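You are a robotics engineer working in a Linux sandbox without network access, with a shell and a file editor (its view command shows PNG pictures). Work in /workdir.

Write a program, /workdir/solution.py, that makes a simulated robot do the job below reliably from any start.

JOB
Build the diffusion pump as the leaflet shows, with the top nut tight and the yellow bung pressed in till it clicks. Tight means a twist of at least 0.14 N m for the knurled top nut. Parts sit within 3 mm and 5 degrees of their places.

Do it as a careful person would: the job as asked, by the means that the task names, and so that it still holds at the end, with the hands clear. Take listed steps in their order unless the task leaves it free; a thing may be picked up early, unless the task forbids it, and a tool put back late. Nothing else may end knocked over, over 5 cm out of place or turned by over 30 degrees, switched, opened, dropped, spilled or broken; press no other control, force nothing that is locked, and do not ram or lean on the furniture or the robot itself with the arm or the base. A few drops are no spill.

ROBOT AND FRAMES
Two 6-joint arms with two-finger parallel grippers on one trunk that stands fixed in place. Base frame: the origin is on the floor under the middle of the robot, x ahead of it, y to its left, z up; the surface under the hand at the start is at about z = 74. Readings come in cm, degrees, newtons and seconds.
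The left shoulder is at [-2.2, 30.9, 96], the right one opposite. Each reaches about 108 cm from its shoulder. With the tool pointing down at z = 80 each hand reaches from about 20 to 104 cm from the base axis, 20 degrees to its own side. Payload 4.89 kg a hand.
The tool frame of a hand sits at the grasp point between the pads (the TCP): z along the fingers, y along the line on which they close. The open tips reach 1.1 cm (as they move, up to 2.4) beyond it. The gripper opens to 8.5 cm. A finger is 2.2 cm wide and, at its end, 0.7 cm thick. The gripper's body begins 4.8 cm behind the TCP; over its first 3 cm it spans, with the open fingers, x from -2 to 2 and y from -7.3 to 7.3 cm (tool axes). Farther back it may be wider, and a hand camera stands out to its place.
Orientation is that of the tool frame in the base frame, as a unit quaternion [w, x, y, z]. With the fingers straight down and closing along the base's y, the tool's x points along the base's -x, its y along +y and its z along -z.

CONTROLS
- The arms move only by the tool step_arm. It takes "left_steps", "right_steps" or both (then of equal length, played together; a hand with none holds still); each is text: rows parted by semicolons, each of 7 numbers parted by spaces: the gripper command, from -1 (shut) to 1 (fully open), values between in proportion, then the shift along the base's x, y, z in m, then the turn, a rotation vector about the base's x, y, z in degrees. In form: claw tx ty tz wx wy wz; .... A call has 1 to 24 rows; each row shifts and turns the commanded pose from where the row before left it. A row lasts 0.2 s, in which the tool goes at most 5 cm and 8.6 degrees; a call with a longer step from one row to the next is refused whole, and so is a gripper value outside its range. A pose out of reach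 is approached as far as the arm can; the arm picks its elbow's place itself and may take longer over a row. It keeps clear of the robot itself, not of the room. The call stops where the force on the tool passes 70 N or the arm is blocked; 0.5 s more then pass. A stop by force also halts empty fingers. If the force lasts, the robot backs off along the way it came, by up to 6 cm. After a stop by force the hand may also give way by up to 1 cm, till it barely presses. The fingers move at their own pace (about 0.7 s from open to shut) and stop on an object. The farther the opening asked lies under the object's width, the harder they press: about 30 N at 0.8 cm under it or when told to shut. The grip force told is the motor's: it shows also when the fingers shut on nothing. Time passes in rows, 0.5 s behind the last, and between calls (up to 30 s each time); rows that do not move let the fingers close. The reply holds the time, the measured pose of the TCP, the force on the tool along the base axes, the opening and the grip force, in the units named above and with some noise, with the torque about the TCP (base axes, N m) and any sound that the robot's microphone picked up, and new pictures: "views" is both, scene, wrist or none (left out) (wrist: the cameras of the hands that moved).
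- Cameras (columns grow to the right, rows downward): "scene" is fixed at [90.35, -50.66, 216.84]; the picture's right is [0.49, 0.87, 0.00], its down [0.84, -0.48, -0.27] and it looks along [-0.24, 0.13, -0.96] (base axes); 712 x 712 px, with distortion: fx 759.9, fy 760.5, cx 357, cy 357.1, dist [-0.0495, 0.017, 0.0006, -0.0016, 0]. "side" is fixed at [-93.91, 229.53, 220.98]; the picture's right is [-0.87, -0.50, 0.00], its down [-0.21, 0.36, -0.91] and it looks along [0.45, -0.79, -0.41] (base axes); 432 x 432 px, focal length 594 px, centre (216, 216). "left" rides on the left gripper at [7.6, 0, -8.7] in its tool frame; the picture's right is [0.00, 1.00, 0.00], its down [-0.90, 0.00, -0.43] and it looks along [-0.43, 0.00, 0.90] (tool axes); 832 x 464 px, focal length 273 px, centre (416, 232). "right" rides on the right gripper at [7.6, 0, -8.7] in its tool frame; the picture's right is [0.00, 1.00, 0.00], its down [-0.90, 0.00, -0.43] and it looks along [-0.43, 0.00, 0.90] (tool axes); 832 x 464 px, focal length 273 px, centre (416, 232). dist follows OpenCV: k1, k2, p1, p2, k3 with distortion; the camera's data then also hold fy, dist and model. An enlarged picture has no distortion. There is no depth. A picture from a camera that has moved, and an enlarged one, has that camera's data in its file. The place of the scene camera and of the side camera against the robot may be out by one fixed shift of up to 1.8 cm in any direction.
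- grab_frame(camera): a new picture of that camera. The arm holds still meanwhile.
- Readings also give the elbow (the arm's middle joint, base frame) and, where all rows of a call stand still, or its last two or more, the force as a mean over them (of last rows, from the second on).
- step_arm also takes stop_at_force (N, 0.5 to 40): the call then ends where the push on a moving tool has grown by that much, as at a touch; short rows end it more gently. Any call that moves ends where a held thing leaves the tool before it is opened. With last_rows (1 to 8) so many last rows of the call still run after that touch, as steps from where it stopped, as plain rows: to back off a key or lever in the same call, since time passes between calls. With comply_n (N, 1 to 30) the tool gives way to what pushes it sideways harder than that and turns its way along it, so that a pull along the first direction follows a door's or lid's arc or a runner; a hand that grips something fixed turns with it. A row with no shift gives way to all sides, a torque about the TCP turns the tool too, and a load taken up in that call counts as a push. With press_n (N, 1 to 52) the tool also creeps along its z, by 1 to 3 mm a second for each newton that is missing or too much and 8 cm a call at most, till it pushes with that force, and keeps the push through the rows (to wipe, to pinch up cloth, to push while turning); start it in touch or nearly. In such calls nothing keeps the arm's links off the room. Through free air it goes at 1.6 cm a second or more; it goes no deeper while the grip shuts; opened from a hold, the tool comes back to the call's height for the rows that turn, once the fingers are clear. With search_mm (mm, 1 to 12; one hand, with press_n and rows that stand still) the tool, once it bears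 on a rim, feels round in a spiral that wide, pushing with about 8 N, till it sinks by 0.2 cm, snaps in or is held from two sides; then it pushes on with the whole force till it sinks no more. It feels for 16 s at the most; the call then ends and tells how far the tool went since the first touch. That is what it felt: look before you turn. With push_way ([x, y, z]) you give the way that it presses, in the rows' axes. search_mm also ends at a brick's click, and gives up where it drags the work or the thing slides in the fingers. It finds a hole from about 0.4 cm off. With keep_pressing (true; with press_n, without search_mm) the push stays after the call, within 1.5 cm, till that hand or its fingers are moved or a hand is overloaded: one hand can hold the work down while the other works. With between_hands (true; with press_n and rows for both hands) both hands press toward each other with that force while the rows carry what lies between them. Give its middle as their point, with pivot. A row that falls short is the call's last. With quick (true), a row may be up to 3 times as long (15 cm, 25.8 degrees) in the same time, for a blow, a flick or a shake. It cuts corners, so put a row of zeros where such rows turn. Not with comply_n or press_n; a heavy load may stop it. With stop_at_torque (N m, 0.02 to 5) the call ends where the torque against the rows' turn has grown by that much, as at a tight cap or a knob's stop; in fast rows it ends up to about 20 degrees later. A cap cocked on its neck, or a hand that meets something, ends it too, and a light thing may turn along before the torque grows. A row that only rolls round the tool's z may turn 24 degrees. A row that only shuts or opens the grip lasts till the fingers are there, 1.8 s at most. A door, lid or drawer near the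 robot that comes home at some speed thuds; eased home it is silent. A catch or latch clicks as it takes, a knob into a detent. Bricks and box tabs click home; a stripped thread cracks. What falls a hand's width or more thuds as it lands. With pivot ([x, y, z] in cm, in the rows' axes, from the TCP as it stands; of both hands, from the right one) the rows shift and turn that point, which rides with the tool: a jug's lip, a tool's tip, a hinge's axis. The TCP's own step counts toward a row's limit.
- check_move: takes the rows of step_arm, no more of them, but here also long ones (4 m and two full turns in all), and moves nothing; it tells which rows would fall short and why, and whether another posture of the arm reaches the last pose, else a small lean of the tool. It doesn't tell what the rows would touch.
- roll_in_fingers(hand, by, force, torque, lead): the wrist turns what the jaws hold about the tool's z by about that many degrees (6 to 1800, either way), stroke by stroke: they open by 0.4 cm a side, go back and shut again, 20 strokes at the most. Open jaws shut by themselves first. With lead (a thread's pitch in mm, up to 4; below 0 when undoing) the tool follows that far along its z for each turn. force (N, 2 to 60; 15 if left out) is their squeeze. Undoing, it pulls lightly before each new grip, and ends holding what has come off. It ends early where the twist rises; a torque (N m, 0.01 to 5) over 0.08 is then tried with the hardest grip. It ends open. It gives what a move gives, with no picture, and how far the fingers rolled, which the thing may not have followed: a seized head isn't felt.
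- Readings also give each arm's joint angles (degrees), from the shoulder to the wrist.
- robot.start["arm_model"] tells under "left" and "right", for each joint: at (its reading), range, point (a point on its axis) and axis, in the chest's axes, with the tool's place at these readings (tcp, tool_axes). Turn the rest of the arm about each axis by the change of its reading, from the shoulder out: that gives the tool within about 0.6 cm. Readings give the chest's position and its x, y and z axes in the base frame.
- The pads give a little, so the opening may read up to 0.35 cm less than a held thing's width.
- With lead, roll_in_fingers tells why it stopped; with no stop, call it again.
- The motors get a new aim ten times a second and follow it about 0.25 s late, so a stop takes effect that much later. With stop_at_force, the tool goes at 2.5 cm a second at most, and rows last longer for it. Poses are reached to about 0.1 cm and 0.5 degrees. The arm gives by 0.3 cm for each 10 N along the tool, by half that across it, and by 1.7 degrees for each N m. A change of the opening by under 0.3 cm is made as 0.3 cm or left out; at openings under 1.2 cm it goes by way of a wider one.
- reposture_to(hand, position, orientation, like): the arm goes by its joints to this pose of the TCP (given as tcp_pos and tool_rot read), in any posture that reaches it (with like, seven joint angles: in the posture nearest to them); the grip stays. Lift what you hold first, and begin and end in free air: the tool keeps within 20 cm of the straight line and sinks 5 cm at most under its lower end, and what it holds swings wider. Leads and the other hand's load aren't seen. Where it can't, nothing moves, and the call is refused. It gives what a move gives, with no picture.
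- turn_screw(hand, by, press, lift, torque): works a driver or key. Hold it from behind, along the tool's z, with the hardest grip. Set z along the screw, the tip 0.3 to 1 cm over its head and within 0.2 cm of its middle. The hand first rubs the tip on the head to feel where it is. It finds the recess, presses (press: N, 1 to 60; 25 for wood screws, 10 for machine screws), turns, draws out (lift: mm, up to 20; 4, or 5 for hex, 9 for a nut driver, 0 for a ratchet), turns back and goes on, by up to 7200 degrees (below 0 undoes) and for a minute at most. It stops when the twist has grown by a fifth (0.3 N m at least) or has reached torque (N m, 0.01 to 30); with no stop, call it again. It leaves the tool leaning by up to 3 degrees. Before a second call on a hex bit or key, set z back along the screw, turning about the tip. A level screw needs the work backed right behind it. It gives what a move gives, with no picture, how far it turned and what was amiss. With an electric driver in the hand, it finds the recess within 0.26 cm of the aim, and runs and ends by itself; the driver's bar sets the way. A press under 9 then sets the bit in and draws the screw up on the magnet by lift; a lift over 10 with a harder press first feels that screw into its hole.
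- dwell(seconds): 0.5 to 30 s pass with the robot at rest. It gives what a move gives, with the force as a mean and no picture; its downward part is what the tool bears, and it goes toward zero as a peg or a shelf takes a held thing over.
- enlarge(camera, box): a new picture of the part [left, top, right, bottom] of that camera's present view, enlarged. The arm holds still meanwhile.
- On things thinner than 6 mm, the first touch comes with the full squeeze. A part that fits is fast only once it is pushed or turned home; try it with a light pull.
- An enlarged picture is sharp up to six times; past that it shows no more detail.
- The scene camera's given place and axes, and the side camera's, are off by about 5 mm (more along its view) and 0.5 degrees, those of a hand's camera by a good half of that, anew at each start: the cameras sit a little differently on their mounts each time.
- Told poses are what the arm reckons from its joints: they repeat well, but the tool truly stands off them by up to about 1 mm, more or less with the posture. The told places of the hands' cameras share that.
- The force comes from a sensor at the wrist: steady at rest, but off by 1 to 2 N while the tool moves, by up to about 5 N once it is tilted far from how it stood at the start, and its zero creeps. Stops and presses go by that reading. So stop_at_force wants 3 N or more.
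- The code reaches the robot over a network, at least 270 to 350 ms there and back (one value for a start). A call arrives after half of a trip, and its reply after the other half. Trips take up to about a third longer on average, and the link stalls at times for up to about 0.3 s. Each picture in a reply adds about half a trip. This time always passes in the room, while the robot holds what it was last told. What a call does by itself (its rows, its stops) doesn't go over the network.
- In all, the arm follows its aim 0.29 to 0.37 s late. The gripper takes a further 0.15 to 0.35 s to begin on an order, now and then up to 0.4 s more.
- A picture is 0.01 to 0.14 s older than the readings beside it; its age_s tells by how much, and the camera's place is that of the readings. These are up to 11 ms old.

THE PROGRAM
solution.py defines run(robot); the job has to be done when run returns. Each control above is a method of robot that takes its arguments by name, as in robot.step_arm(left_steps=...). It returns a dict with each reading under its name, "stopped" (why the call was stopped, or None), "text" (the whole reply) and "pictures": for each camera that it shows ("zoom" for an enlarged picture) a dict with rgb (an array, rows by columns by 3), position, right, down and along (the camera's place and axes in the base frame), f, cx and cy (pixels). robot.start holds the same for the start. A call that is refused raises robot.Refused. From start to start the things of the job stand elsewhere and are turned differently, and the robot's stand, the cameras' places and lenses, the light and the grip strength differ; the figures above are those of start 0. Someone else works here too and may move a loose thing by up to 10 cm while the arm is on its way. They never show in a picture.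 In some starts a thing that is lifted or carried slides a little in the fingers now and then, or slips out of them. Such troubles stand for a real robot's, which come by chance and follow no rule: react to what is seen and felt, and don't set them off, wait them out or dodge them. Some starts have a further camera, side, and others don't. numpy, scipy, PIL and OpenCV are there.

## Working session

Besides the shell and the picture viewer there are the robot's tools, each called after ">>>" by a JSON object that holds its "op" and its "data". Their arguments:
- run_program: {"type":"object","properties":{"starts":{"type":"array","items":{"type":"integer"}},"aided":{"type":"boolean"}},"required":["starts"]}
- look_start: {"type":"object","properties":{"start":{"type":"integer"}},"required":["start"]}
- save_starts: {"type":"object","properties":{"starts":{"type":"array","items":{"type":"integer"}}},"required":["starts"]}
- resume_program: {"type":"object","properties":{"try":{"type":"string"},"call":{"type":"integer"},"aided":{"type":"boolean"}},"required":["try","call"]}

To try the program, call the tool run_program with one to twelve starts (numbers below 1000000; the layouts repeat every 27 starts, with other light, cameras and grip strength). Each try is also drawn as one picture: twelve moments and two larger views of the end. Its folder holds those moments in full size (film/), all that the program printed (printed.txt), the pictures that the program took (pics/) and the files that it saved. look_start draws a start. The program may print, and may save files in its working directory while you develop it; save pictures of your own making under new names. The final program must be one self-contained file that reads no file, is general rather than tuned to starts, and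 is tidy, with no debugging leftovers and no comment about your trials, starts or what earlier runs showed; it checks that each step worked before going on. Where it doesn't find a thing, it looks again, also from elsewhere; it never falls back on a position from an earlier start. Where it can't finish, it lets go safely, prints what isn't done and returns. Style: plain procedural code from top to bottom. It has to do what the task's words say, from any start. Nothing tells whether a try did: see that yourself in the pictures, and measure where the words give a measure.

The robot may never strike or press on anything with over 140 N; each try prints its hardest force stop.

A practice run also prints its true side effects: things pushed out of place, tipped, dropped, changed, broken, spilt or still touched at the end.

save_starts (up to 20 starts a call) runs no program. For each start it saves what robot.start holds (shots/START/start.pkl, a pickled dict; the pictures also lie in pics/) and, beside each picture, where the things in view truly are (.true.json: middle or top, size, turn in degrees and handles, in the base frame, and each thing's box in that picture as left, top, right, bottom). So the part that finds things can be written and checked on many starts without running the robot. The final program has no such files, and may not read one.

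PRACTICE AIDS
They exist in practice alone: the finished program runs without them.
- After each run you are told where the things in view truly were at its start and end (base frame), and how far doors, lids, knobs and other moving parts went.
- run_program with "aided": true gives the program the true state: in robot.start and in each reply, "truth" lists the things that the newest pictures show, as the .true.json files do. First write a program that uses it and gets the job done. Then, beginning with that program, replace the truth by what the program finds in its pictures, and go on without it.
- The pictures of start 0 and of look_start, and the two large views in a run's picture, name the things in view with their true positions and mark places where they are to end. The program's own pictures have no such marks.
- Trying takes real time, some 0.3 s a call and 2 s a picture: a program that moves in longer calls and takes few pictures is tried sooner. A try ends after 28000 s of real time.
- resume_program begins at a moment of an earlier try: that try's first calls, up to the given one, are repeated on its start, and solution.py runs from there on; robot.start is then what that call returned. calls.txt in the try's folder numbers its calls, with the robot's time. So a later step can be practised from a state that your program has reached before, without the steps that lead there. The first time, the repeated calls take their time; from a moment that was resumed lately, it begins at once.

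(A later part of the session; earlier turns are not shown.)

```bash
cd /workdir && cat mk.sh && ./mk.sh && python -m py_compile solution.py && wc -l solution.py src/*.py
```

```text
#!/bin/sh
cd /workdir
if [ "$1" = final ]; then cat src/[a-y]_*.py > solution.py; else cat src/[a-z]_*.py > solution.py; fi
python3 -m py_compile solution.py && wc -l solution.py
1763 solution.py
  1763 solution.py
   213 src/a_head.py
   304 src/b_vision.py
   172 src/c_room.py
   124 src/d_move.py
   373 src/e_find.py
   290 src/f_handle.py
   217 src/g_build.py
    70 src/z_debug.py
  3526 total
```

```bash
cd /workdir && cat src/a_head.py src/b_vision.py
```

```text
"""Builds the diffusion pump in the leaflet's order.

The hand cameras find the bench, the boiler and the parts by their outlines. Each part is
picked up, measured in the fingers, put on the boiler's axis and checked there. A part that
has fallen is found again and stood up: by leaning the hand if it lies on its side, by
passing it to the other hand if it lies upside down.

Lengths are in cm, angles in degrees, all in the base frame. A hand's pose is
[x, y, z, yaw, lean]: the fingers always close along a level line. A part's place is
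(foot, axis): the middle of its underside and the direction of its top.
"""
import cv2
import numpy as np
from scipy.optimize import least_squares
from scipy.spatial.transform import Rotation

UP = np.array([0.0, 0.0, 1.0])

# The work cell, measured from the bench's near right corner.
BENCH_Z = 74.0
BENCH_SIZE = np.array([80.0, 126.0])
SHELF_CORNER = np.array([-10.3, 36.0])
FILE_CORNER = np.array([53.0, 12.0, 36.0])
DISH = (69.2, 111.3, 8.5, 4.8)
LEAFLET_WIDTH, LEAFLET_HEIGHT, LEAFLET_DEPTH, LEAFLET_SLOPE = 42.0, 26.5, 19.3, 0.46

# The boiler: heights over the bench, how far its side port stands from the rod, and its plate.
ROD_TOP, PORT_TOP, PORT_OUT = 13.8, 4.9, 7.8
PLATE_X, PLATE_Y, PLATE_TOP = 6.0, 5.0, 0.6
# The barrel's coil: its radius, and the heights between which it is wound.
COIL_RADIUS, COIL_LOW, COIL_HIGH = 3.3, 2.9, 7.2
# How far a chimney's side holes are under its top, and how deep a skirt is hollowed.
HOLES_DOWN, SKIRT_HOLLOW = 1.2, 0.9

NUT_TORQUE = 0.2
NUT_PITCH_MM = 1.0


def bored(radius, height):
    return [(0.41, 0), (radius, 0), (radius, height), (0.41, height), (0.35, height - 0.07), (0.35, 0.07)]


def skirt(radius):
    return [(radius - 0.27, 0), (radius, 0), (radius, 0.89), (0.9, 1.5), (0.35, 1.5), (0.35, SKIRT_HOLLOW + 0.1),
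            (0.44, SKIRT_HOLLOW), (radius - 0.35, SKIRT_HOLLOW - 0.05)]


# Cross sections as (radius, height), counterclockwise.
SECTION = {
    "splash plate": bored(2.2, 0.9),
    "large chimney": bored(1.8, 2.4),
    "large skirt": skirt(2.35),
    "medium chimney": bored(1.3, 2.2),
    "medium skirt": skirt(1.9),
    "small chimney": bored(0.9, 2.0),
    "small skirt": skirt(1.5),
    "top nut": bored(1.1, 1.2),
    "cold cap": [(1.3, 0), (1.65, 0), (1.65, 1.42), (1.45, 1.6), (0, 1.6), (0, 1.2), (1.3, 1.2)],
    "barrel": [(2.62, 0), (2.92, 0), (2.92, 12.4), (2.62, 12.4)],
    "bung": [(0, 0), (2.42, 0), (2.58, 0.1), (2.58, 0.72), (2.9, 0.72), (2.9, 0.95), (1.1, 1.0), (1.1, 2.2), (0.9, 2.4), (0, 2.4)],
    "boiler": [(0, 3.0), (4.0, 3.0), (4.0, 3.4), (3.6, 3.4), (3.6, 4.4), (3.15, 4.4), (2.95, 4.2), (2.95, 3.4),
               (0.3, 3.4), (0.3, ROD_TOP - 0.1), (0.2, ROD_TOP), (0, ROD_TOP)],
    "port": [(0, -0.3), (1.5, -0.3), (1.5, 0), (0.85, 0), (0.85, -0.25), (0, -0.25)],
}
RADIUS = {name: max(r for r, _ in section) for name, section in SECTION.items()}
HEIGHT = {name: max(z for _, z in section) for name, section in SECTION.items()}
OUTERMOST = dict(RADIUS, barrel=COIL_RADIUS)

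# The leaflet's steps: the part, the height of its foot over the bench when it is in place,
# the width at which it is gripped, the height over its foot that the finger tips go down to,
# and the tilts at which it can lie after a fall.
STEPS = [
    ("splash plate", 3.4, 4.4, 0.15, (90,)),
    ("large chimney", 4.3, 3.6, 1.0, (90,)),
    ("large skirt", 5.8, 4.7, 0.15, (180,)),
    ("medium chimney", 7.3, 2.6, 0.7, (90,)),
    ("medium skirt", 8.6, 3.8, 0.15, (180,)),
    ("small chimney", 10.1, 1.8, 0.5, (90,)),
    ("small skirt", 11.2, 3.0, 0.15, (180,)),
    ("top nut", 12.7, 2.2, 0.2, (90,)),
    ("cold cap", 12.7, 3.3, 0.2, (90, 180)),
    ("barrel", 3.4, 5.8, 9.4, (90,)),
    ("bung", 15.1, 2.2, 1.15, (144, 180)),
]
PARTS = [step[0] for step in STEPS]
SEAT = {step[0]: BENCH_Z + step[1] for step in STEPS}
WIDTH = {step[0]: step[2] for step in STEPS}
TIP_LEVEL = {step[0]: step[3] for step in STEPS}
FALLEN_TILTS = {step[0]: step[4] for step in STEPS}
FASTENED = ("top nut", "bung")
SAME_BOTH_WAYS = ("splash plate", "large chimney", "top nut")
# By how much, at least, red outweighs blue on the parts that are not grey.
WARMTH = {"large skirt": 0.3, "medium skirt": 0.3, "small skirt": 0.3, "cold cap": 0.3, "barrel": 0.3, "bung": 0.15}

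CAMERA_AT = np.array([7.6, 0.0, -8.65])
CAMERA_AXES = np.array([[0, 1, 0], [-0.903, 0, -0.43], [-0.43, 0, 0.903]]).T
CAMERA_F, CAMERA_MIDDLE = 272.8, np.array([416.0, 232.0])
OPEN = 8.5

# Each arm's upright axis, the side to which its wrist stands off, and where it waits.
ARM_AXIS = {"right": np.array([6.0, -42.0, 96.0]), "left": np.array([6.0, 42.0, 96.0])}
ARM_SIDE = {"right": 1, "left": -1}
REST = {"right": np.array([38.0, -36.0, 116.0, 0, 0]), "left": np.array([38.0, 44.0, 116.0, 0, 0])}
OTHER = {"right": "left", "left": "right"}
WRIST_BACK = 24.2
HOVER, LIFT = 9.0, 2.5
# The parts that are no wider than a finger, so that two hands can hold them only end by end.
NARROW = [name for name in PARTS if 2 * RADIUS[name] <= 2.2]
# The hand's greatest lean at the bench, and how far from upright a part may be let go there and still settle on its foot.
STEEPEST = 47.0
SETTLES = {name: np.degrees(np.arctan2(2 * RADIUS[name], HEIGHT[name])) - 17 for name in PARTS}

# The yaws and distances from which the bench is searched, one after the other.
LOOKS = ((0, 32), (70, 24), (-70, 24), (140, 30))

# The share of a part's outline that has to lie on edges of the picture, and how much more if its colour seems wrong.
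GOOD_FIT, OFF_COLOUR = 0.45, 0.25

world = {}


class Trouble(Exception):
    """A step did not go as it should; the text tells what was seen or felt."""


def unit(vector):
    return vector / np.linalg.norm(vector, axis=-1, keepdims=True)


def turn(degrees):
    return Rotation.from_rotvec(degrees, degrees=True).as_matrix()


def heading(degrees):
    angle = np.radians(degrees)
    return np.stack([np.cos(angle), np.sin(angle), 0 * angle], -1)


def angle_between(a, b):
    return np.degrees(np.arccos(np.clip(a @ b, -1, 1)))


def grid(*spans):
    """All offsets within the given (half span, step) along x, y and z."""
    axes = [np.arange(-round(half / step), round(half / step) + 1) * step for half, step in spans]
    points = np.stack(np.meshgrid(*axes, indexing="ij"), -1).reshape(-1, len(spans))
    return np.pad(points, ((0, 0), (0, 3 - len(spans))))


def tool_axes(pose):
    """The tool's x, y and z axes as columns, for one pose or many."""
    pose = np.asarray(pose, float)
    ahead, lean = heading(pose[..., 3]), np.radians(pose[..., 4:5])
    along = np.sin(lean) * ahead - np.cos(lean) * UP
    across = heading(pose[..., 3] + 90)
    return np.stack([np.cross(across, along), across, along], -1)


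def finger_reach(gap):
    """How far the finger tips stand beyond the TCP at this opening."""
    return np.sqrt(5.75 ** 2 - (gap / 2 - 0.55) ** 2) - 3.3


def to_base(frame, points):
    """Points of a frame [x, y, yaw] that lies on the bench, in the base frame."""
    points, frame = np.asarray(points, float), np.asarray(frame, float)
    origin = frame * [1, 1, 0] + BENCH_Z * UP
    return (origin + points[..., :1] * heading(frame[..., 2]) + points[..., 1:2] * heading(frame[..., 2] + 90)
            + points[..., 2:] * UP)


def to_frame(frame, points):
    return (points - np.array([frame[0], frame[1], BENCH_Z])) @ turn(frame[2] * UP)


def middle_of(name, place):
    return place[0] + place[1] * HEIGHT[name] / 2


def end_for_end(name, place):
    return place[0] + place[1] * HEIGHT[name], -place[1]


def underside(name, axis):
    """How far over its foot the part's lowest point is when its top points this way. On its side it lies on a flat."""
    across = np.hypot(axis[0], axis[1]) * (COIL_RADIUS / RADIUS[name] if name == "barrel" else 0.93)
    return min(z * axis[2] - r * across for r, z in SECTION[name])


def floor_level(points):
    """The height of the bench, or of the boiler's plate, under each point."""
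    x, y, _ = np.moveaxis(to_frame(world["boiler"], points), -1, 0)
    return BENCH_Z + PLATE_TOP * ((abs(x) < PLATE_X) & (abs(y) < PLATE_Y))


def resting(name, point, axis):
    """The place of a part that rests with its middle over the point."""
    return np.r_[(point - axis * HEIGHT[name] / 2)[:2], floor_level(point) - underside(name, axis)], axis


def tilted_axes(tilt, step):
    """The directions with this tilt from upright, every so many degrees all round."""
    yaws = np.arange(0.0, 360, step if tilt % 180 else 360)
    return np.sin(np.radians(tilt)) * heading(yaws) + np.cos(np.radians(tilt)) * UP


def on_axis(z):
    """The point of the boiler's axis at this height."""
    return np.r_[world["boiler"][:2], z]


def off_axis(point):
    return np.linalg.norm(point[:2] - world["boiler"][:2])

# ---------------------------------------------------------------- pictures and outlines

def make_view(picture, mount, gap):
    """A hand camera's picture with its corrected place, its edges and where the fingers cover it."""
    told = np.array(picture["position"]), np.stack([picture[k] for k in ("right", "down", "along")], 1)
    view = {"told": told, "f": picture["f"], "middle": np.array([picture["cx"], picture["cy"]]) - 0.5}
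    view["eye"], view["axes"] = mounted(told, mount)
    zoomed = picture["f"] > 1.5 * CAMERA_F
    view["rgb"] = cv2.GaussianBlur(picture["rgb"].astype(np.float32), (0, 0), 1.3 if zoomed else 0.8)
    view["open"] = finger_mask(view, gap)
    return view


def mounted(told, mount):
    return told[0] + told[1] @ mount[:3], told[1] @ turn(mount[3:])


def project(view, points):
    local = (np.asarray(points) - view["eye"]) @ view["axes"]
    return local[..., :2] / np.maximum(local[..., 2:], 0.1) * view["f"] + view["middle"]


def on_level(view, pixels, z):
    """The points at height z that these pixels show."""
    flat = (np.asarray(pixels, float) - view["middle"]) / view["f"]
    rays = np.concatenate([flat, np.ones_like(flat[..., :1])], -1) @ view["axes"].T
    return view["eye"] + rays * (z - view["eye"][2]) / np.minimum(rays[..., 2:], -1e-3)


def pixels_per_cm(view, point):
    return view["f"] / max((point - view["eye"]) @ view["axes"][:, 2], 1.0)


def lookup(image, pixels, outside=0):
    columns, rows = np.round(pixels[..., 0]).astype(int), np.round(pixels[..., 1]).astype(int)
    inside = (columns >= 0) & (columns < image.shape[1]) & (rows >= 0) & (rows < image.shape[0])
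    values = image[rows * inside, columns * inside]
    values[~inside] = outside
    return values


def cover(mask, pixels, grow=0):
    """Clears the mask within the hull of these pixels."""
    hull = cv2.convexHull(np.round(np.clip(pixels, -2e4, 2e4)).astype(np.int32))
    cv2.fillConvexPoly(mask, hull, 0)
    if grow:
        cv2.polylines(mask, [hull], True, 0, 2 * grow)


def finger_mask(view, gap):
    mask = np.ones(view["rgb"].shape[:2], np.uint8)
    mask[:2], mask[-2:], mask[:, :2], mask[:, -2:] = 0, 0, 0, 0
    tip, inner = finger_reach(gap), gap / 2
    blocks = [((-1.2, 1.2), (inner + 0.05, inner + 1.4), (tip - 3.8, tip + 0.1)),
              ((-1.6, 1.6), (inner - 0.1, inner + 3.4), (tip - 6.0, tip - 3.4)),
              ((-2.0, 2.0), (0.0, 7.4), (-8.0, -4.5))]
    axes = view["told"][1] @ CAMERA_AXES.T
    tcp = view["told"][0] - axes @ CAMERA_AT
    for xs, ys, zs in blocks:
        for side in (-1, 1):
            corners = np.array([[x, side * y, z] for x in xs for y in ys for z in zs])
            cover(mask, project(view, tcp + corners @ axes.T))
    return mask


def edge_maps(view):
    """The picture's edges, and for each of eight directions the distance to the next such edge."""
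    if "edges" not in view:
        across = cv2.Sobel(view["rgb"], cv2.CV_32F, 1, 0) / 8
        down = cv2.Sobel(view["rgb"], cv2.CV_32F, 0, 1) / 8
        strongest = (across ** 2 + down ** 2).argmax(2)[..., None]
        across, down = (np.take_along_axis(g, strongest, 2)[..., 0] for g in (across, down))
        view["grain"] = max(float(np.median(np.hypot(across, down))), 0.4)
        edges = cv2.Canny((across * 50).astype(np.int16), (down * 50).astype(np.int16),
                          125 * view["grain"], 225 * view["grain"], L2gradient=True) > 0
        direction = np.arctan2(down, across) / np.pi * 8
        distances = []
        for sector in range(8):
            fits = edges & (np.abs((direction - sector + 4) % 8 - 4) < 1.0)
            distances.append(cv2.distanceTransform((~fits).astype(np.uint8), cv2.DIST_L2, 3))
        view["edges"], view["strength"], view["distances"] = edges, np.hypot(across, down), np.stack(distances)
    return view["distances"]


def solid_of(name):
    """The cross section as a raster of 50 pixels a cm, with its origin at radius 0 and height -1."""
    solids = world.setdefault("solids", {})
    if name not in solids:
        solid = np.zeros((800, 220), np.uint8)
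        cv2.fillPoly(solid, [np.round((np.array(SECTION[name]) + [0, 1]) * 50).astype(np.int32)], 1)
        if name == "barrel":
            solid[int(50 * (COIL_LOW + 1)):int(50 * (COIL_HIGH + 1)), 135:int(50 * COIL_RADIUS)] = 1
        solids[name] = cv2.erode(solid, np.ones((3, 3), np.uint8))
    return solids[name]


def frame_of(axis):
    side = unit(np.cross(axis, [0.0, 1.0, 0.0] if abs(axis[1]) < 0.9 else UP))
    return np.stack([side, np.cross(axis, side), axis], 1)


def outline(name, place, eye):
    """The edge points that show from the eye, from the part's foot, with their tangents and weights."""
    foot, axis = place
    frame = frame_of(axis)
    eye = (eye - foot) @ frame
    section = np.array(SECTION[name], float)
    points, tangents, weights = [], [], []
    faces = unit(np.roll(section, -1, 0) - section)
    sharp = (faces * np.roll(faces, 1, 0)).sum(1) < 0.9
    for (r, z), (next_r, next_z), shows in zip(section, np.roll(section, -1, 0), sharp):
        if r > 0 and shows:
            ring = heading(np.linspace(0, 360, int(12 + 16 * r), endpoint=False))
            points.append(r * ring + z * UP)
            tangents.append(np.cross(UP, ring))
            in_shadow = foot[2] + z * axis[2] < BENCH_Z + 0.1 and abs(axis[2]) > 0.9
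            weights.append(np.full(len(ring), (0.4 if in_shadow else 1.0) * min(0.3 + abs(unit(eye - z * UP)[2]), 1)))
        if next_z - z > 0.5 and r > 0:
            cosine = (r + (next_r - r) / (next_z - z) * (eye[2] - z)) / max(np.hypot(eye[0], eye[1]), 1e-6)
            if abs(cosine) < 1:
                share = np.linspace(0.1, 0.9, int(2 + 2.5 * (next_z - z)))[:, None]
                for side in (-1, 1):
                    out = heading(np.degrees(np.arctan2(eye[1], eye[0]) + side * np.arccos(cosine)))
                    low, high = r * out + z * UP, next_r * out + next_z * UP
                    points.append(low + share * (high - low))
                    tangents.append(np.tile(unit(high - low), (len(share), 1)))
                    weights.append(np.full(len(share), 0.6))
    points, tangents, weights = (np.concatenate(a) for a in (points, tangents, weights))
    steps = np.r_[np.arange(0.05, 1, 0.05), np.arange(1, np.hypot(2 * RADIUS[name], HEIGHT[name]), 0.13)]
    rays = points[:, None] + steps[:, None] * unit(eye - points)[:, None]
    cells = np.stack([np.hypot(rays[..., 0], rays[..., 1]), rays[..., 2] + 1], -1) * 50
    hidden = lookup(solid_of(name), cells).any(1)
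    shown = ~hidden | hidden.all()
    return points[shown] @ frame.T, tangents[shown] @ frame.T, weights[shown]


def image_normals(view, points, tangents):
    along = project(view, points + 0.01 * tangents) - project(view, points)
    return unit(np.stack([along[:, 1], -along[:, 0]], 1) + 1e-9)


def agreement(view, name, place, offsets, tolerance):
    """For each offset of the place, the share of the outline that lies on like-directed edges."""
    points, tangents, weights = outline(name, place, view["eye"])
    points = points + place[0]
    normals = image_normals(view, points, tangents)
    sector = np.round(np.arctan2(normals[:, 1], normals[:, 0]) / np.pi * 8).astype(int) % 8
    pixels = project(view, points + offsets[:, None])
    seen = lookup(view["open"], pixels) > 0
    columns, rows = (np.round(pixels[..., k]).astype(int) * seen for k in (0, 1))
    near = 1 - (np.minimum(edge_maps(view)[sector, rows, columns], tolerance) / tolerance) ** 2
    return (near * seen) @ weights / np.maximum(seen @ weights, 0.7 * weights.sum())


def search(view, name, places, offsets, step):
    """The best of these places, each tried at all offsets, with its agreement."""
    tolerance = max(2.0, 1.2 * step * pixels_per_cm(view, places[0][0]))
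    best = (-1.0, None)
    for foot, axis in places:
        scores = agreement(view, name, (foot, axis), offsets, tolerance)
        if scores.max() > best[0]:
            best = (scores.max(), (foot + offsets[scores.argmax()], axis))
    return best


def edge_pairs(view, name, place, reach):
    """Outline points, and for each the edge that lies next to it in the picture."""
    edge_maps(view)
    points, tangents, weights = outline(name, place, view["eye"])
    pixels, normals = project(view, points + place[0]), image_normals(view, points + place[0], tangents)
    steps = np.arange(-reach - 1, reach + 1.1, 0.5)
    line = (pixels[:, None] + steps[:, None] * normals[:, None]).astype(np.float32)
    colours = cv2.remap(view["rgb"], line[..., 0], line[..., 1], cv2.INTER_LINEAR, borderMode=cv2.BORDER_REPLICATE)
    slope = np.abs(colours[:, 2:] - colours[:, :-2]).max(2)
    peaks = (slope[:, 1:-1] >= slope[:, :-2]) & (slope[:, 1:-1] > slope[:, 2:])
    index = (peaks * np.sqrt(slope[:, 1:-1]) * np.exp(-(steps[2:-2] / reach) ** 2)).argmax(1)
    before, at, after = (slope[np.arange(len(index)), index + k] for k in (0, 1, 2))
    shift = steps[index + 2] + 0.25 * np.clip((before - after) / (before - 2 * at + after - 1e-6), -2, 2)
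    weights = weights * np.clip(at / view["grain"] / 6 - 0.3, 0, 1) * lookup(view["open"], pixels) * peaks.any(1)
    return points, pixels + shift[:, None] * normals, normals, weights


def misfit(view, points, found, normals, weights, scale):
    error = ((project(view, points) - found) * normals).sum(1) / scale
    return weights * error / np.sqrt(1 + np.abs(error))


def refine(views, name, place, freedom, reaches=(5, 3, 2)):
    """Fits the place to the edges in the views. Each row of freedom is a shift and a turn that it may make."""
    for reach in reaches:
        pairs = [edge_pairs(view, name, place, reach) for view in views]
        pivot = place[1] * HEIGHT[name] / 2

        def errors(amounts):
            move = amounts @ freedom
            middle, spin = place[0] + pivot + move[:3], turn(move[3:])
            return np.concatenate([amounts] + [misfit(view, middle + (points - pivot) @ spin.T, *edges, reach / 4)
                                               for view, (points, *edges) in zip(views, pairs)])

        move = least_squares(errors, np.zeros(len(freedom)), loss="cauchy", f_scale=1.0, max_nfev=15).x @ freedom
        place = place[0] + pivot + move[:3] - turn(move[3:]) @ pivot, turn(move[3:]) @ place[1]
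    return np.mean([agreement(view, name, place, np.zeros((1, 3)), 2.5)[0] for view in views]), place


TUMBLING = np.diag([1.0, 1, 1, 5, 5, 5])
SLIDING, FLOATING, SWIVELLING = TUMBLING[:2], TUMBLING[:3], TUMBLING[[0, 1, 5]]


def locate(view, name, place, spread, rise=0.0):
    """Finds a part within spread of a place, and within rise over or under it."""
    step = max(spread / 9, 0.06)
    _, place = search(view, name, [place], grid((spread, step), (spread, step), (rise, 2 * step)), step)
    fine = step / 3
    _, place = search(view, name, [place], grid((1.3 * step, fine), (1.3 * step, fine), (min(rise, 2 * step), 2 * fine)), fine)
    return refine([view], name, place, FLOATING if rise else SLIDING)


def locate_fallen(view, name, point, tilt, spread):
    """Finds a part that lies on the bench at this tilt, turned any way, within spread of the point."""
    step = spread / 10
    places = [resting(name, point, axis) for axis in tilted_axes(tilt, 12)]
    _, place = search(view, name, places, grid((spread, step), (spread, step)), step)
    places = [resting(name, middle_of(name, place), turn(yaw * UP) @ place[1]) for yaw in (0, -3, 3, -6, 6, -9, 9)]
    _, place = search(view, name, places, grid((1.3 * step, step / 3), (1.3 * step, step / 3)), step / 3)
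    score, place = refine([view], name, place, SWIVELLING)
    return score, top_end_first(view, name, place)


def side_colours(view, name, place, heights):
    """The colours across that side of the part which faces the camera, at these heights over its foot."""
    foot, axis = place
    facing = unit(np.cross(axis, np.cross(view["eye"] - foot, axis)))
    ring = heading(np.arange(-58, 59, 4.0)) @ [facing, np.cross(axis, facing), axis] * (RADIUS[name] + OUTERMOST[name]) / 2
    return np.array([lookup(view["rgb"], project(view, foot + z * axis + ring)) for z in heights])


def warmth(colours, percentile):
    return np.percentile((colours[..., 0] - colours[..., 2]) / (colours.max(-1) + 5), percentile)


def coil_shows(view, place):
    """How much like copper the barrel's coil looks in its least likely quarter."""
    colours = side_colours(view, "barrel", place, np.linspace(COIL_LOW + 0.5, COIL_HIGH - 0.5, 34))
    return min(warmth(quarter, 75) for half in np.split(colours, 2) for quarter in np.split(half, 2, axis=1))


def holes_show(view, name, place):
    under, at, over = side_colours(view, name, place, HEIGHT[name] - HOLES_DOWN + np.array([-0.25, 0, 0.25])).mean(2)
    return np.sort(np.minimum(under, over) - at)[-5:].mean()


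def noted_end_on(view, name, place):
    """Whether the part lies as it was noted, with one end toward the camera, so that its side hardly shows."""
    foot, axis = place
    as_noted = name in world["loose"] and abs(axis @ world["loose"][name][1]) > 0.9
    return as_noted and abs(axis[2]) < 0.5 and abs(unit(view["eye"] - foot) @ axis) > 0.7


def top_end_first(view, name, place):
    """Turns a place end for end where the part's coil or holes, or what is known of it, show that to be right."""
    other = end_for_end(name, place)
    if name == "top nut" and name in world["loose"] or name == "barrel" and noted_end_on(view, name, place):
        return other if other[1] @ world["loose"][name][1] > 0 else place
    if name == "barrel":
        return other if coil_shows(view, other) > coil_shows(view, place) + 0.1 else place
    if "chimney" in name:
        return other if holes_show(view, name, other) > holes_show(view, name, place) + 8 else place
    return place


def colour_fits(view, name, place):
    """Whether the part is brass, copper or yellow where it does not glare if it should be, and grey if not."""
    if name == "barrel":
        return noted_end_on(view, name, place) or coil_shows(view, place) > WARMTH[name]
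    beside = np.ones_like(view["open"])
    cover(beside, project(view, place[0] + outline(name, place, view["eye"])[0]))
    colours = view["rgb"][(beside == 0) & (view["open"] > 0)]
    return len(colours) > 0 and (warmth(colours, 85) > WARMTH[name] if name in WARMTH else warmth(colours, 50) < 0.35)


def fit_mount(views, foot):
    """How the camera sits on its mount and where the boiler is, from views of it from several sides."""
    places = [locate(view, "boiler", (foot, UP), 1.5, 1.2)[1] for view in views]
    state = np.r_[np.zeros(6), np.mean([place[0][:2] for place in places], 0), np.zeros(3 * len(views))]
    for reach in (4, 3, 2, 2):
        pairs = [edge_pairs(view, "boiler", place, reach) for view, place in zip(views, places)]

        def feet(state):
            return np.r_[state[6:8], BENCH_Z] + state[8:].reshape(-1, 3)

        def errors(state):
            parts = [state[:3] / 0.5, state[3:6] / 0.5, state[8:] / 0.006]
            for view, foot, (points, found, normals, weights) in zip(views, feet(state), pairs):
                view["eye"], view["axes"] = mounted(view["told"], state[:6])
                parts.append(misfit(view, foot + points, found, normals, weights, 0.7))
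            return np.concatenate(parts)

        state = least_squares(errors, state, max_nfev=30).x
        errors(state)
        places = [(foot, UP) for foot in feet(state)]
    scores = [agreement(view, "boiler", place, np.zeros((1, 3)), 2.5)[0] for view, place in zip(views, places)]
    return state[:6], [place[0] for place in places], scores
```

```bash
cd /workdir && cat src/c_room.py src/d_move.py
```

```text
# ---------------------------------------------------------------- room for the arm

def part_posts(name, place):
    """Upright cylinders that hold the part: x, y, radius and top."""
    foot, axis = place
    slant = np.hypot(axis[0], axis[1])
    top = foot[2] - underside(name, -axis)
    end = slant * min(HEIGHT[name], OUTERMOST[name]) / 2
    heights = np.linspace(end, HEIGHT[name] - end, 1 + int(slant * HEIGHT[name] / 0.9 + 0.7))
    return [(*(foot + z * axis)[:2], np.hypot(OUTERMOST[name], end), top) for z in heights]


def all_posts(without=()):
    """Upright cylinders that hold the dish, the loose parts and the pump, but for those named."""
    posts = [(*to_base(world["bench"], [DISH[0], DISH[1], 0])[:2], DISH[2], BENCH_Z + DISH[3])]
    places = [item for item in world["loose"].items() if item[0] not in without]
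    if "boiler" in world and "pump" not in without:
        x, y, yaw = world["boiler"]
        posts += [(x, y, 4.05, BENCH_Z + 3.45), (x, y, 3.65, BENCH_Z + 4.45), (x, y, 0.35, BENCH_Z + ROD_TOP)]
        for out, radius in ((PORT_OUT, 1.6), (6.0, 1.1), (4.6, 1.1)):
            posts.append((*(on_axis(0) + out * heading(yaw))[:2], radius, BENCH_Z + PORT_TOP))
        places += [(name, (on_axis(SEAT[name]), UP)) for name in world["built"]]
    return posts + [post for name, place in places for post in part_posts(name, place)]


def at_hand(name, point):
    """What is no obstacle when a part at this point is looked at or gripped: itself, and the pump if it is on its axis."""
    return [name, "pump"] if off_axis(point) < 0.4 else [name]


def ground_level(points, without):
    """The height of whatever a falling thing would land on at each point."""
    level = floor_level(points)
    for x, y, radius, top in all_posts(without):
        under = np.hypot(points[..., 0] - x, points[..., 1] - y) < max(radius - 0.4, 0.3)
        level = np.where(under, np.maximum(level, top), level)
    return level


def outside(*depths):
    """The distance from a block, given how far a point lies outside each of its faces."""
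    depths = np.stack(np.broadcast_arrays(*depths))
    return np.linalg.norm(np.maximum(depths, 0), axis=0) + np.minimum(depths.max(0), 0)


def free_space(points, without=()):
    """How far each point is from the nearest thing but the bench top, less a margin for furniture."""
    x, y, z = np.moveaxis(to_frame(world["bench"], points), -1, 0)
    gaps = [outside(x - SHELF_CORNER[0], y - SHELF_CORNER[1]) - 1.5,
            outside(FILE_CORNER[0] - x, y - FILE_CORNER[1], z - FILE_CORNER[2]) - 1.5,
            BENCH_SIZE[0] - 5 - x, y - 1]
    if "leaflet" in world:
        x, y, z = np.moveaxis(to_frame(world["leaflet"], points), -1, 0)
        front = (LEAFLET_SLOPE * z - x) / np.hypot(1, LEAFLET_SLOPE)
        gaps.append(outside(np.maximum(front, z - LEAFLET_HEIGHT), abs(y) - LEAFLET_WIDTH / 2, x - LEAFLET_DEPTH) - 0.5)
    if "boiler" in world:
        x, y, z = np.moveaxis(to_frame(world["boiler"], points), -1, 0)
        gaps.append(outside(abs(x) - PLATE_X - 0.2, abs(y) - PLATE_Y - 0.2, z - PLATE_TOP))
    for x, y, radius, top in all_posts(without):
        gaps.append(outside(np.hypot(points[..., 0] - x, points[..., 1] - y) - radius, points[..., 2] - top))
    return np.min(gaps, 0)


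def hand_balls(gap, held):
    """Balls that fill the hand and what it holds: middle in the tool frame, and radius."""
    tip, inner = finger_reach(gap), gap / 2
    finger = [(x, inner + 0.35, tip - 0.35, 0.42) for x in (-0.75, 0, 0.75)]
    finger += [(x, inner + 0.65, tip - back, 0.75) for x in (-0.5, 0.5) for back in (1.1, 2.1, 3.1)]
    finger += [(x, inner + 1.5, tip - 5.1, 1.9) for x in (-0.5, 0.5)]
    finger += [(0, inner / 2 + 3.3, tip / 2 - 7, 2.1), (0, 5.0, -9, 2.2), (0, 1.5, -6.9, 2.1), (-4.2, 0.8, -9.7, 1.8)]
    balls = [(x, side * y, z, radius) for x, y, z, radius in finger for side in (-1, 1)]
    balls += [(0, 0, z, 4.2) for z in (-12, -15.5, -19.5, -23.5, -27)] + [(8.05, 0, -10, 2.2), (5.3, 0, -11.5, 1.9)]
    if held:
        name, foot, axis = held
        end = min(HEIGHT[name] / 2, 2.0)
        radius = np.hypot(RADIUS[name], end)
        balls += [(*(foot + axis * z), radius) for z in np.linspace(end, HEIGHT[name] - end, 4)]
    return np.array(balls)


def arm_balls(hand, poses):
    """Balls that fill the arm at each pose, their radii, and whether the arm reaches the pose."""
    along = tool_axes(poses)[..., 2]
    wrist = poses[:, :3] - WRIST_BACK * along
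    x, y, _ = (wrist - ARM_AXIS[hand]).T
    pan = np.degrees(np.arctan2(y, x) - ARM_SIDE[hand] * np.arcsin(np.minimum(13.35 / np.hypot(x, y), 1)))
    ahead, aside = heading(pan), ARM_SIDE[hand] * heading(pan + 90)
    knee = wrist - 9.97 * unit(np.cross(along, heading(pan + 90)))
    out, up = ((knee - ARM_AXIS[hand]) * ahead).sum(1), knee[:, 2] - ARM_AXIS[hand][2]
    span = np.hypot(out, up)
    rise = np.arctan2(up, out) + np.arccos(np.clip((42.5 ** 2 + span ** 2 - 39.2 ** 2) / (85 * span), -1, 1))
    elbow = ARM_AXIS[hand] + 42.5 * (np.cos(rise)[:, None] * ahead + np.sin(rise)[:, None] * UP)
    forearm_end = knee - 13.35 * aside
    links = [(ARM_AXIS[hand] + 13.8 * aside, elbow + 13.8 * aside, 5.6, 10), (elbow + aside, elbow + 13.8 * aside, 6.2, 3),
             (elbow + 0.7 * aside, forearm_end + 0.7 * aside, 4.8, 12), (forearm_end, knee, 4.6, 4), (knee, wrist, 4.6, 3)]
    balls = np.concatenate([np.linspace(start, end, count, axis=1) for start, end, _, count in links], 1)
    radii = np.concatenate([np.full(count, radius) for _, _, radius, count in links])
    reaches = ((span < 80.8) & (out > 18) & (abs(poses[:, 3] - pan) < 162) & (abs((along * aside).sum(1)) < 0.8))
    return balls, radii, reaches


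def clearance(hand, poses, gap, held=None, without=()):
    """The room round hand and arm at each pose; far below zero where the pose can't be taken."""
    poses = np.asarray(poses, float)
    flat = poses.reshape(-1, 5)
    own = hand_balls(gap, held)
    balls, radii, reaches = arm_balls(hand, flat)
    reaches &= (balls[..., 2] - radii).min(1) > BENCH_Z + 2
    balls = np.concatenate([flat[:, None, :3] + own[:, :3] @ tool_axes(flat).transpose(0, 2, 1), balls], 1)
    radii = np.r_[own[:, 3], radii]
    possible = reaches & ((balls[..., 2] - radii).min(1) > BENCH_Z - 0.3)
    room = np.full(len(flat), -99.0)
    room[possible] = (free_space(balls[possible], without) - radii).min(1)
    return room.reshape(poses.shape[:-1])


def in_sight(poses, point, without=()):
    """Whether nothing stands between the hand's camera at each pose and this point."""
    eyes = poses[:, :3] + tool_axes(poses) @ CAMERA_AT
    line = point + np.arange(3.0, 30.0)[:, None, None] * unit(eyes - point)
    return free_space(line, without).min(0) > 0.8


def backed_off(poses, distance, rise=0.0):
    """The poses drawn back along the tool and raised."""
    poses = np.array(poses, float)
    poses[..., :3] += rise * UP - distance * tool_axes(poses)[..., 2]
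    return poses


def leg(start, end):
    """Poses in small steps from start to end, with the wrist on a straight line, and the rows used up to each."""
    ends = backed_off([start, end], WRIST_BACK)
    change = ends[1] - ends[0]
    count = 2 + int(max(np.linalg.norm(change[:3]), abs(change[3]) / 3, abs(change[4]) / 2.5) / 1.2)
    poses = backed_off(np.linspace(ends[0], ends[1], count), -WRIST_BACK)
    steps = np.diff(poses, axis=0)
    rows = np.maximum(np.linalg.norm(steps[:, :3], axis=1) / 4.6, np.hypot(steps[:, 3], steps[:, 4]) / 8.0)
    return poses, np.r_[0, np.cumsum(rows)]


def find_route(hand, start, goal, gap, held):
    """The corners of a way from start to goal that keeps clear of everything."""
    def raised(pose, z):
        return np.r_[pose[:2], max(pose[2], z), pose[3:]]

    middle = (start + goal) / 2
    routes = [[start, goal]]
    for z in BENCH_Z + np.arange(16, 44, 4.5):
        over = raised(middle, z) * [1, 1, 1, 1, 0]
        routes += [[start, raised(start, z), raised(goal, z), goal], [start, raised(start, z), over, raised(goal, z), goal]]
    chance = np.random.default_rng(0)
    for z in chance.uniform(BENCH_Z + 12, BENCH_Z + 42, 120):
        via = np.r_[ARM_AXIS[hand][:2] + chance.uniform([40, -25], [80, 25]) + [0, 15 * ARM_SIDE[hand]], z,
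                    chance.uniform(*sorted([start[3], goal[3] + 1e-6])), 0]
        leave, arrive = (backed_off(end, *np.maximum(chance.uniform(-10, 10, 2), 0)) for end in (start, goal))
        routes.append([start, leave, via, arrive, goal])
    at_ends = clearance(hand, [start, goal], gap, held)
    if at_ends[1] < -0.5:
        raise Trouble("there is no room for the arm where it should go")
    for margin, slack in ((2.0, 0.1), (0.7, 0.25), (0.1, 0.5)):
        for corners in routes:
            poses = np.concatenate([leg(a, b)[0] for a, b in zip(corners, corners[1:])])
            need = np.full(len(poses), margin)
            for end, room in zip((start, goal), at_ends):
                near = np.linalg.norm(poses[:, :3] - end[:3], axis=1) < (10 if room > -50 else 4)
                need[near] = np.minimum(need[near], room - slack)
            if (clearance(hand, poses, gap, held) >= need).all():
                return corners
    raise Trouble("there is no clear way for the arm")


# ---------------------------------------------------------------- moving

def call(control, **arguments):
    world["reply"] = getattr(world["robot"], control)(**arguments)
    return world["reply"]


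def measured(hand):
    """The hand's position and axes as the robot reads them."""
    w, x, y, z = world["reply"][hand + "_tool_rot"]
    return np.array(world["reply"][hand + "_tcp_pos"], float), Rotation.from_quat([x, y, z, w]).as_matrix()


def pose_of(hand):
    position, axes = measured(hand)
    pan = world["reply"][hand + "_joint angles"][0]
    yaw = pan + (np.degrees(np.arctan2(-axes[0, 1], axes[1, 1])) - pan + 180) % 360 - 180
    return np.r_[position, yaw, np.degrees(np.arctan2(axes[:, 2] @ heading(yaw), -axes[2, 2]))]


def gap_of(hand):
    return world["reply"][hand + "_finger_gap"]


def row(hand, shift, spin):
    return " ".join(f"{value:.6f}" for value in (world["claw"][hand], *shift / 100, *spin))


def turn_between(start, end):
    return Rotation.from_matrix(end @ start.T).as_rotvec(degrees=True)


def drive(hand, poses, **options):
    """Plays the poses as rows, from where the hand stands. Gives the reason if that was stopped."""
    position, axes = measured(hand)
    rows = []
    for pose in poses:
        rows.append(row(hand, pose[:3] - position, turn_between(axes, tool_axes(pose))))
        position, axes = pose[:3], tool_axes(pose)
    for first in range(0, len(rows), 24):
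        if call("step_arm", **{hand + "_steps": ";".join(rows[first:first + 24])}, **options)["stopped"]:
            break
    check_hold(hand)
    return world["reply"]["stopped"]


def steer(hand, position, axes, count, **options):
    """Moves in equal rows to a position with any tool axes. Gives the reason if that was stopped."""
    start, start_axes = measured(hand)
    step = row(hand, (position - start) / count, turn_between(start_axes, axes) / count)
    return call("step_arm", **{hand + "_steps": ";".join([step] * count)}, **options)["stopped"]


def grip_width(name, axis):
    """The part's width between the fingers, when its top points this way in the tool frame."""
    return np.select([abs(axis[..., 1]) > 0.7, axis[..., 2] > -0.5], [HEIGHT[name], 2 * RADIUS[name]], WIDTH[name])[()]


def check_hold(hand):
    if world["held"][hand]:
        name, _, axis = world["held"][hand]
        width = grip_width(name, axis)
        if gap_of(hand) < min(width - 0.6, 0.8 * width):
            world["held"][hand] = None
            world["last seen"][name] = measured(hand)[0]
            raise Trouble(f"the {name} slipped out of the fingers")


def glide(hand, goal, pace=1.0):
    """Moves straight to the goal, starting and ending gently."""
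    poses, rows = leg(pose_of(hand), goal)
    time = np.linspace(0, 1, 3 + int(1.25 * rows[-1] / pace))[1:]
    share = (0.5 * time + 0.5 * time ** 2 * (3 - 2 * time)) * rows[-1]
    stopped = drive(hand, np.stack([np.interp(share, rows, column) for column in poses.T], 1))
    if stopped:
        raise Trouble(f"the arm was stopped: {stopped}")


def feel_to(hand, goal, force, step=0.5):
    """Moves slowly toward the goal. Tells whether it touched something on the way."""
    start = pose_of(hand)
    count = 2 + int(np.linalg.norm(goal[:3] - start[:3]) / step)
    return bool(drive(hand, np.linspace(start, goal, count)[1:], stop_at_force=force))


def travel(hand, goal):
    held = world["held"][hand]
    corners = find_route(hand, pose_of(hand), goal, gap_of(hand), held)
    for before, corner in zip(corners, corners[1:]):
        if np.abs(corner - before).max() > 1e-6:
            glide(hand, corner, 0.7 if held else 1.0)


def set_gap(hand, gap):
    """Opens or shuts the fingers; a gap of 0 grips."""
    world["claw"][hand] = min(2 * gap / OPEN - 1, 1)
    world["held"][hand] = None
    call("step_arm", **{hand + "_steps": ";".join([f"{world['claw'][hand]:.3f} 0 0 0 0 0 0"] * 3)})


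def use(hand):
    """Makes way for this hand by sending the other one to its rest."""
    other = OTHER[hand]
    if np.linalg.norm(pose_of(other)[:3] - REST[other][:3]) > 3:
        travel(other, REST[other])


def poses_toward(hand, point, leans, yaw=0.0):
    """Poses with the TCP at this point, for this yaw and for all other ways in which the hand can be turned."""
    x, y, _ = point - ARM_AXIS[hand]
    yaws = yaw + 15 * round((np.degrees(np.arctan2(y, x)) - yaw) / 15) + np.arange(-180, 181, 7.5)
    return np.array([[*point, yaw, lean] for lean in leans for yaw in yaws])


def look_at(hand, point, distance, yaw=0.0, without=()):
    """Brings the hand to a free view of the point, turned as near to yaw as it can be. Tells whether it could."""
    poses = backed_off(poses_toward(hand, point, (0, 15, -15, 30, -30, 45, -45)), distance)
    room = clearance(hand, poses, OPEN)
    cost = abs(poses[:, 3] - yaw) / 3 + abs(poses[:, 4]) + 60 * ~in_sight(poses, point, without)
    if room.max() > 1.5:
        travel(hand, poses[np.where(room > 1.5, cost, np.inf).argmin()])
    return room.max() > 1.5
```

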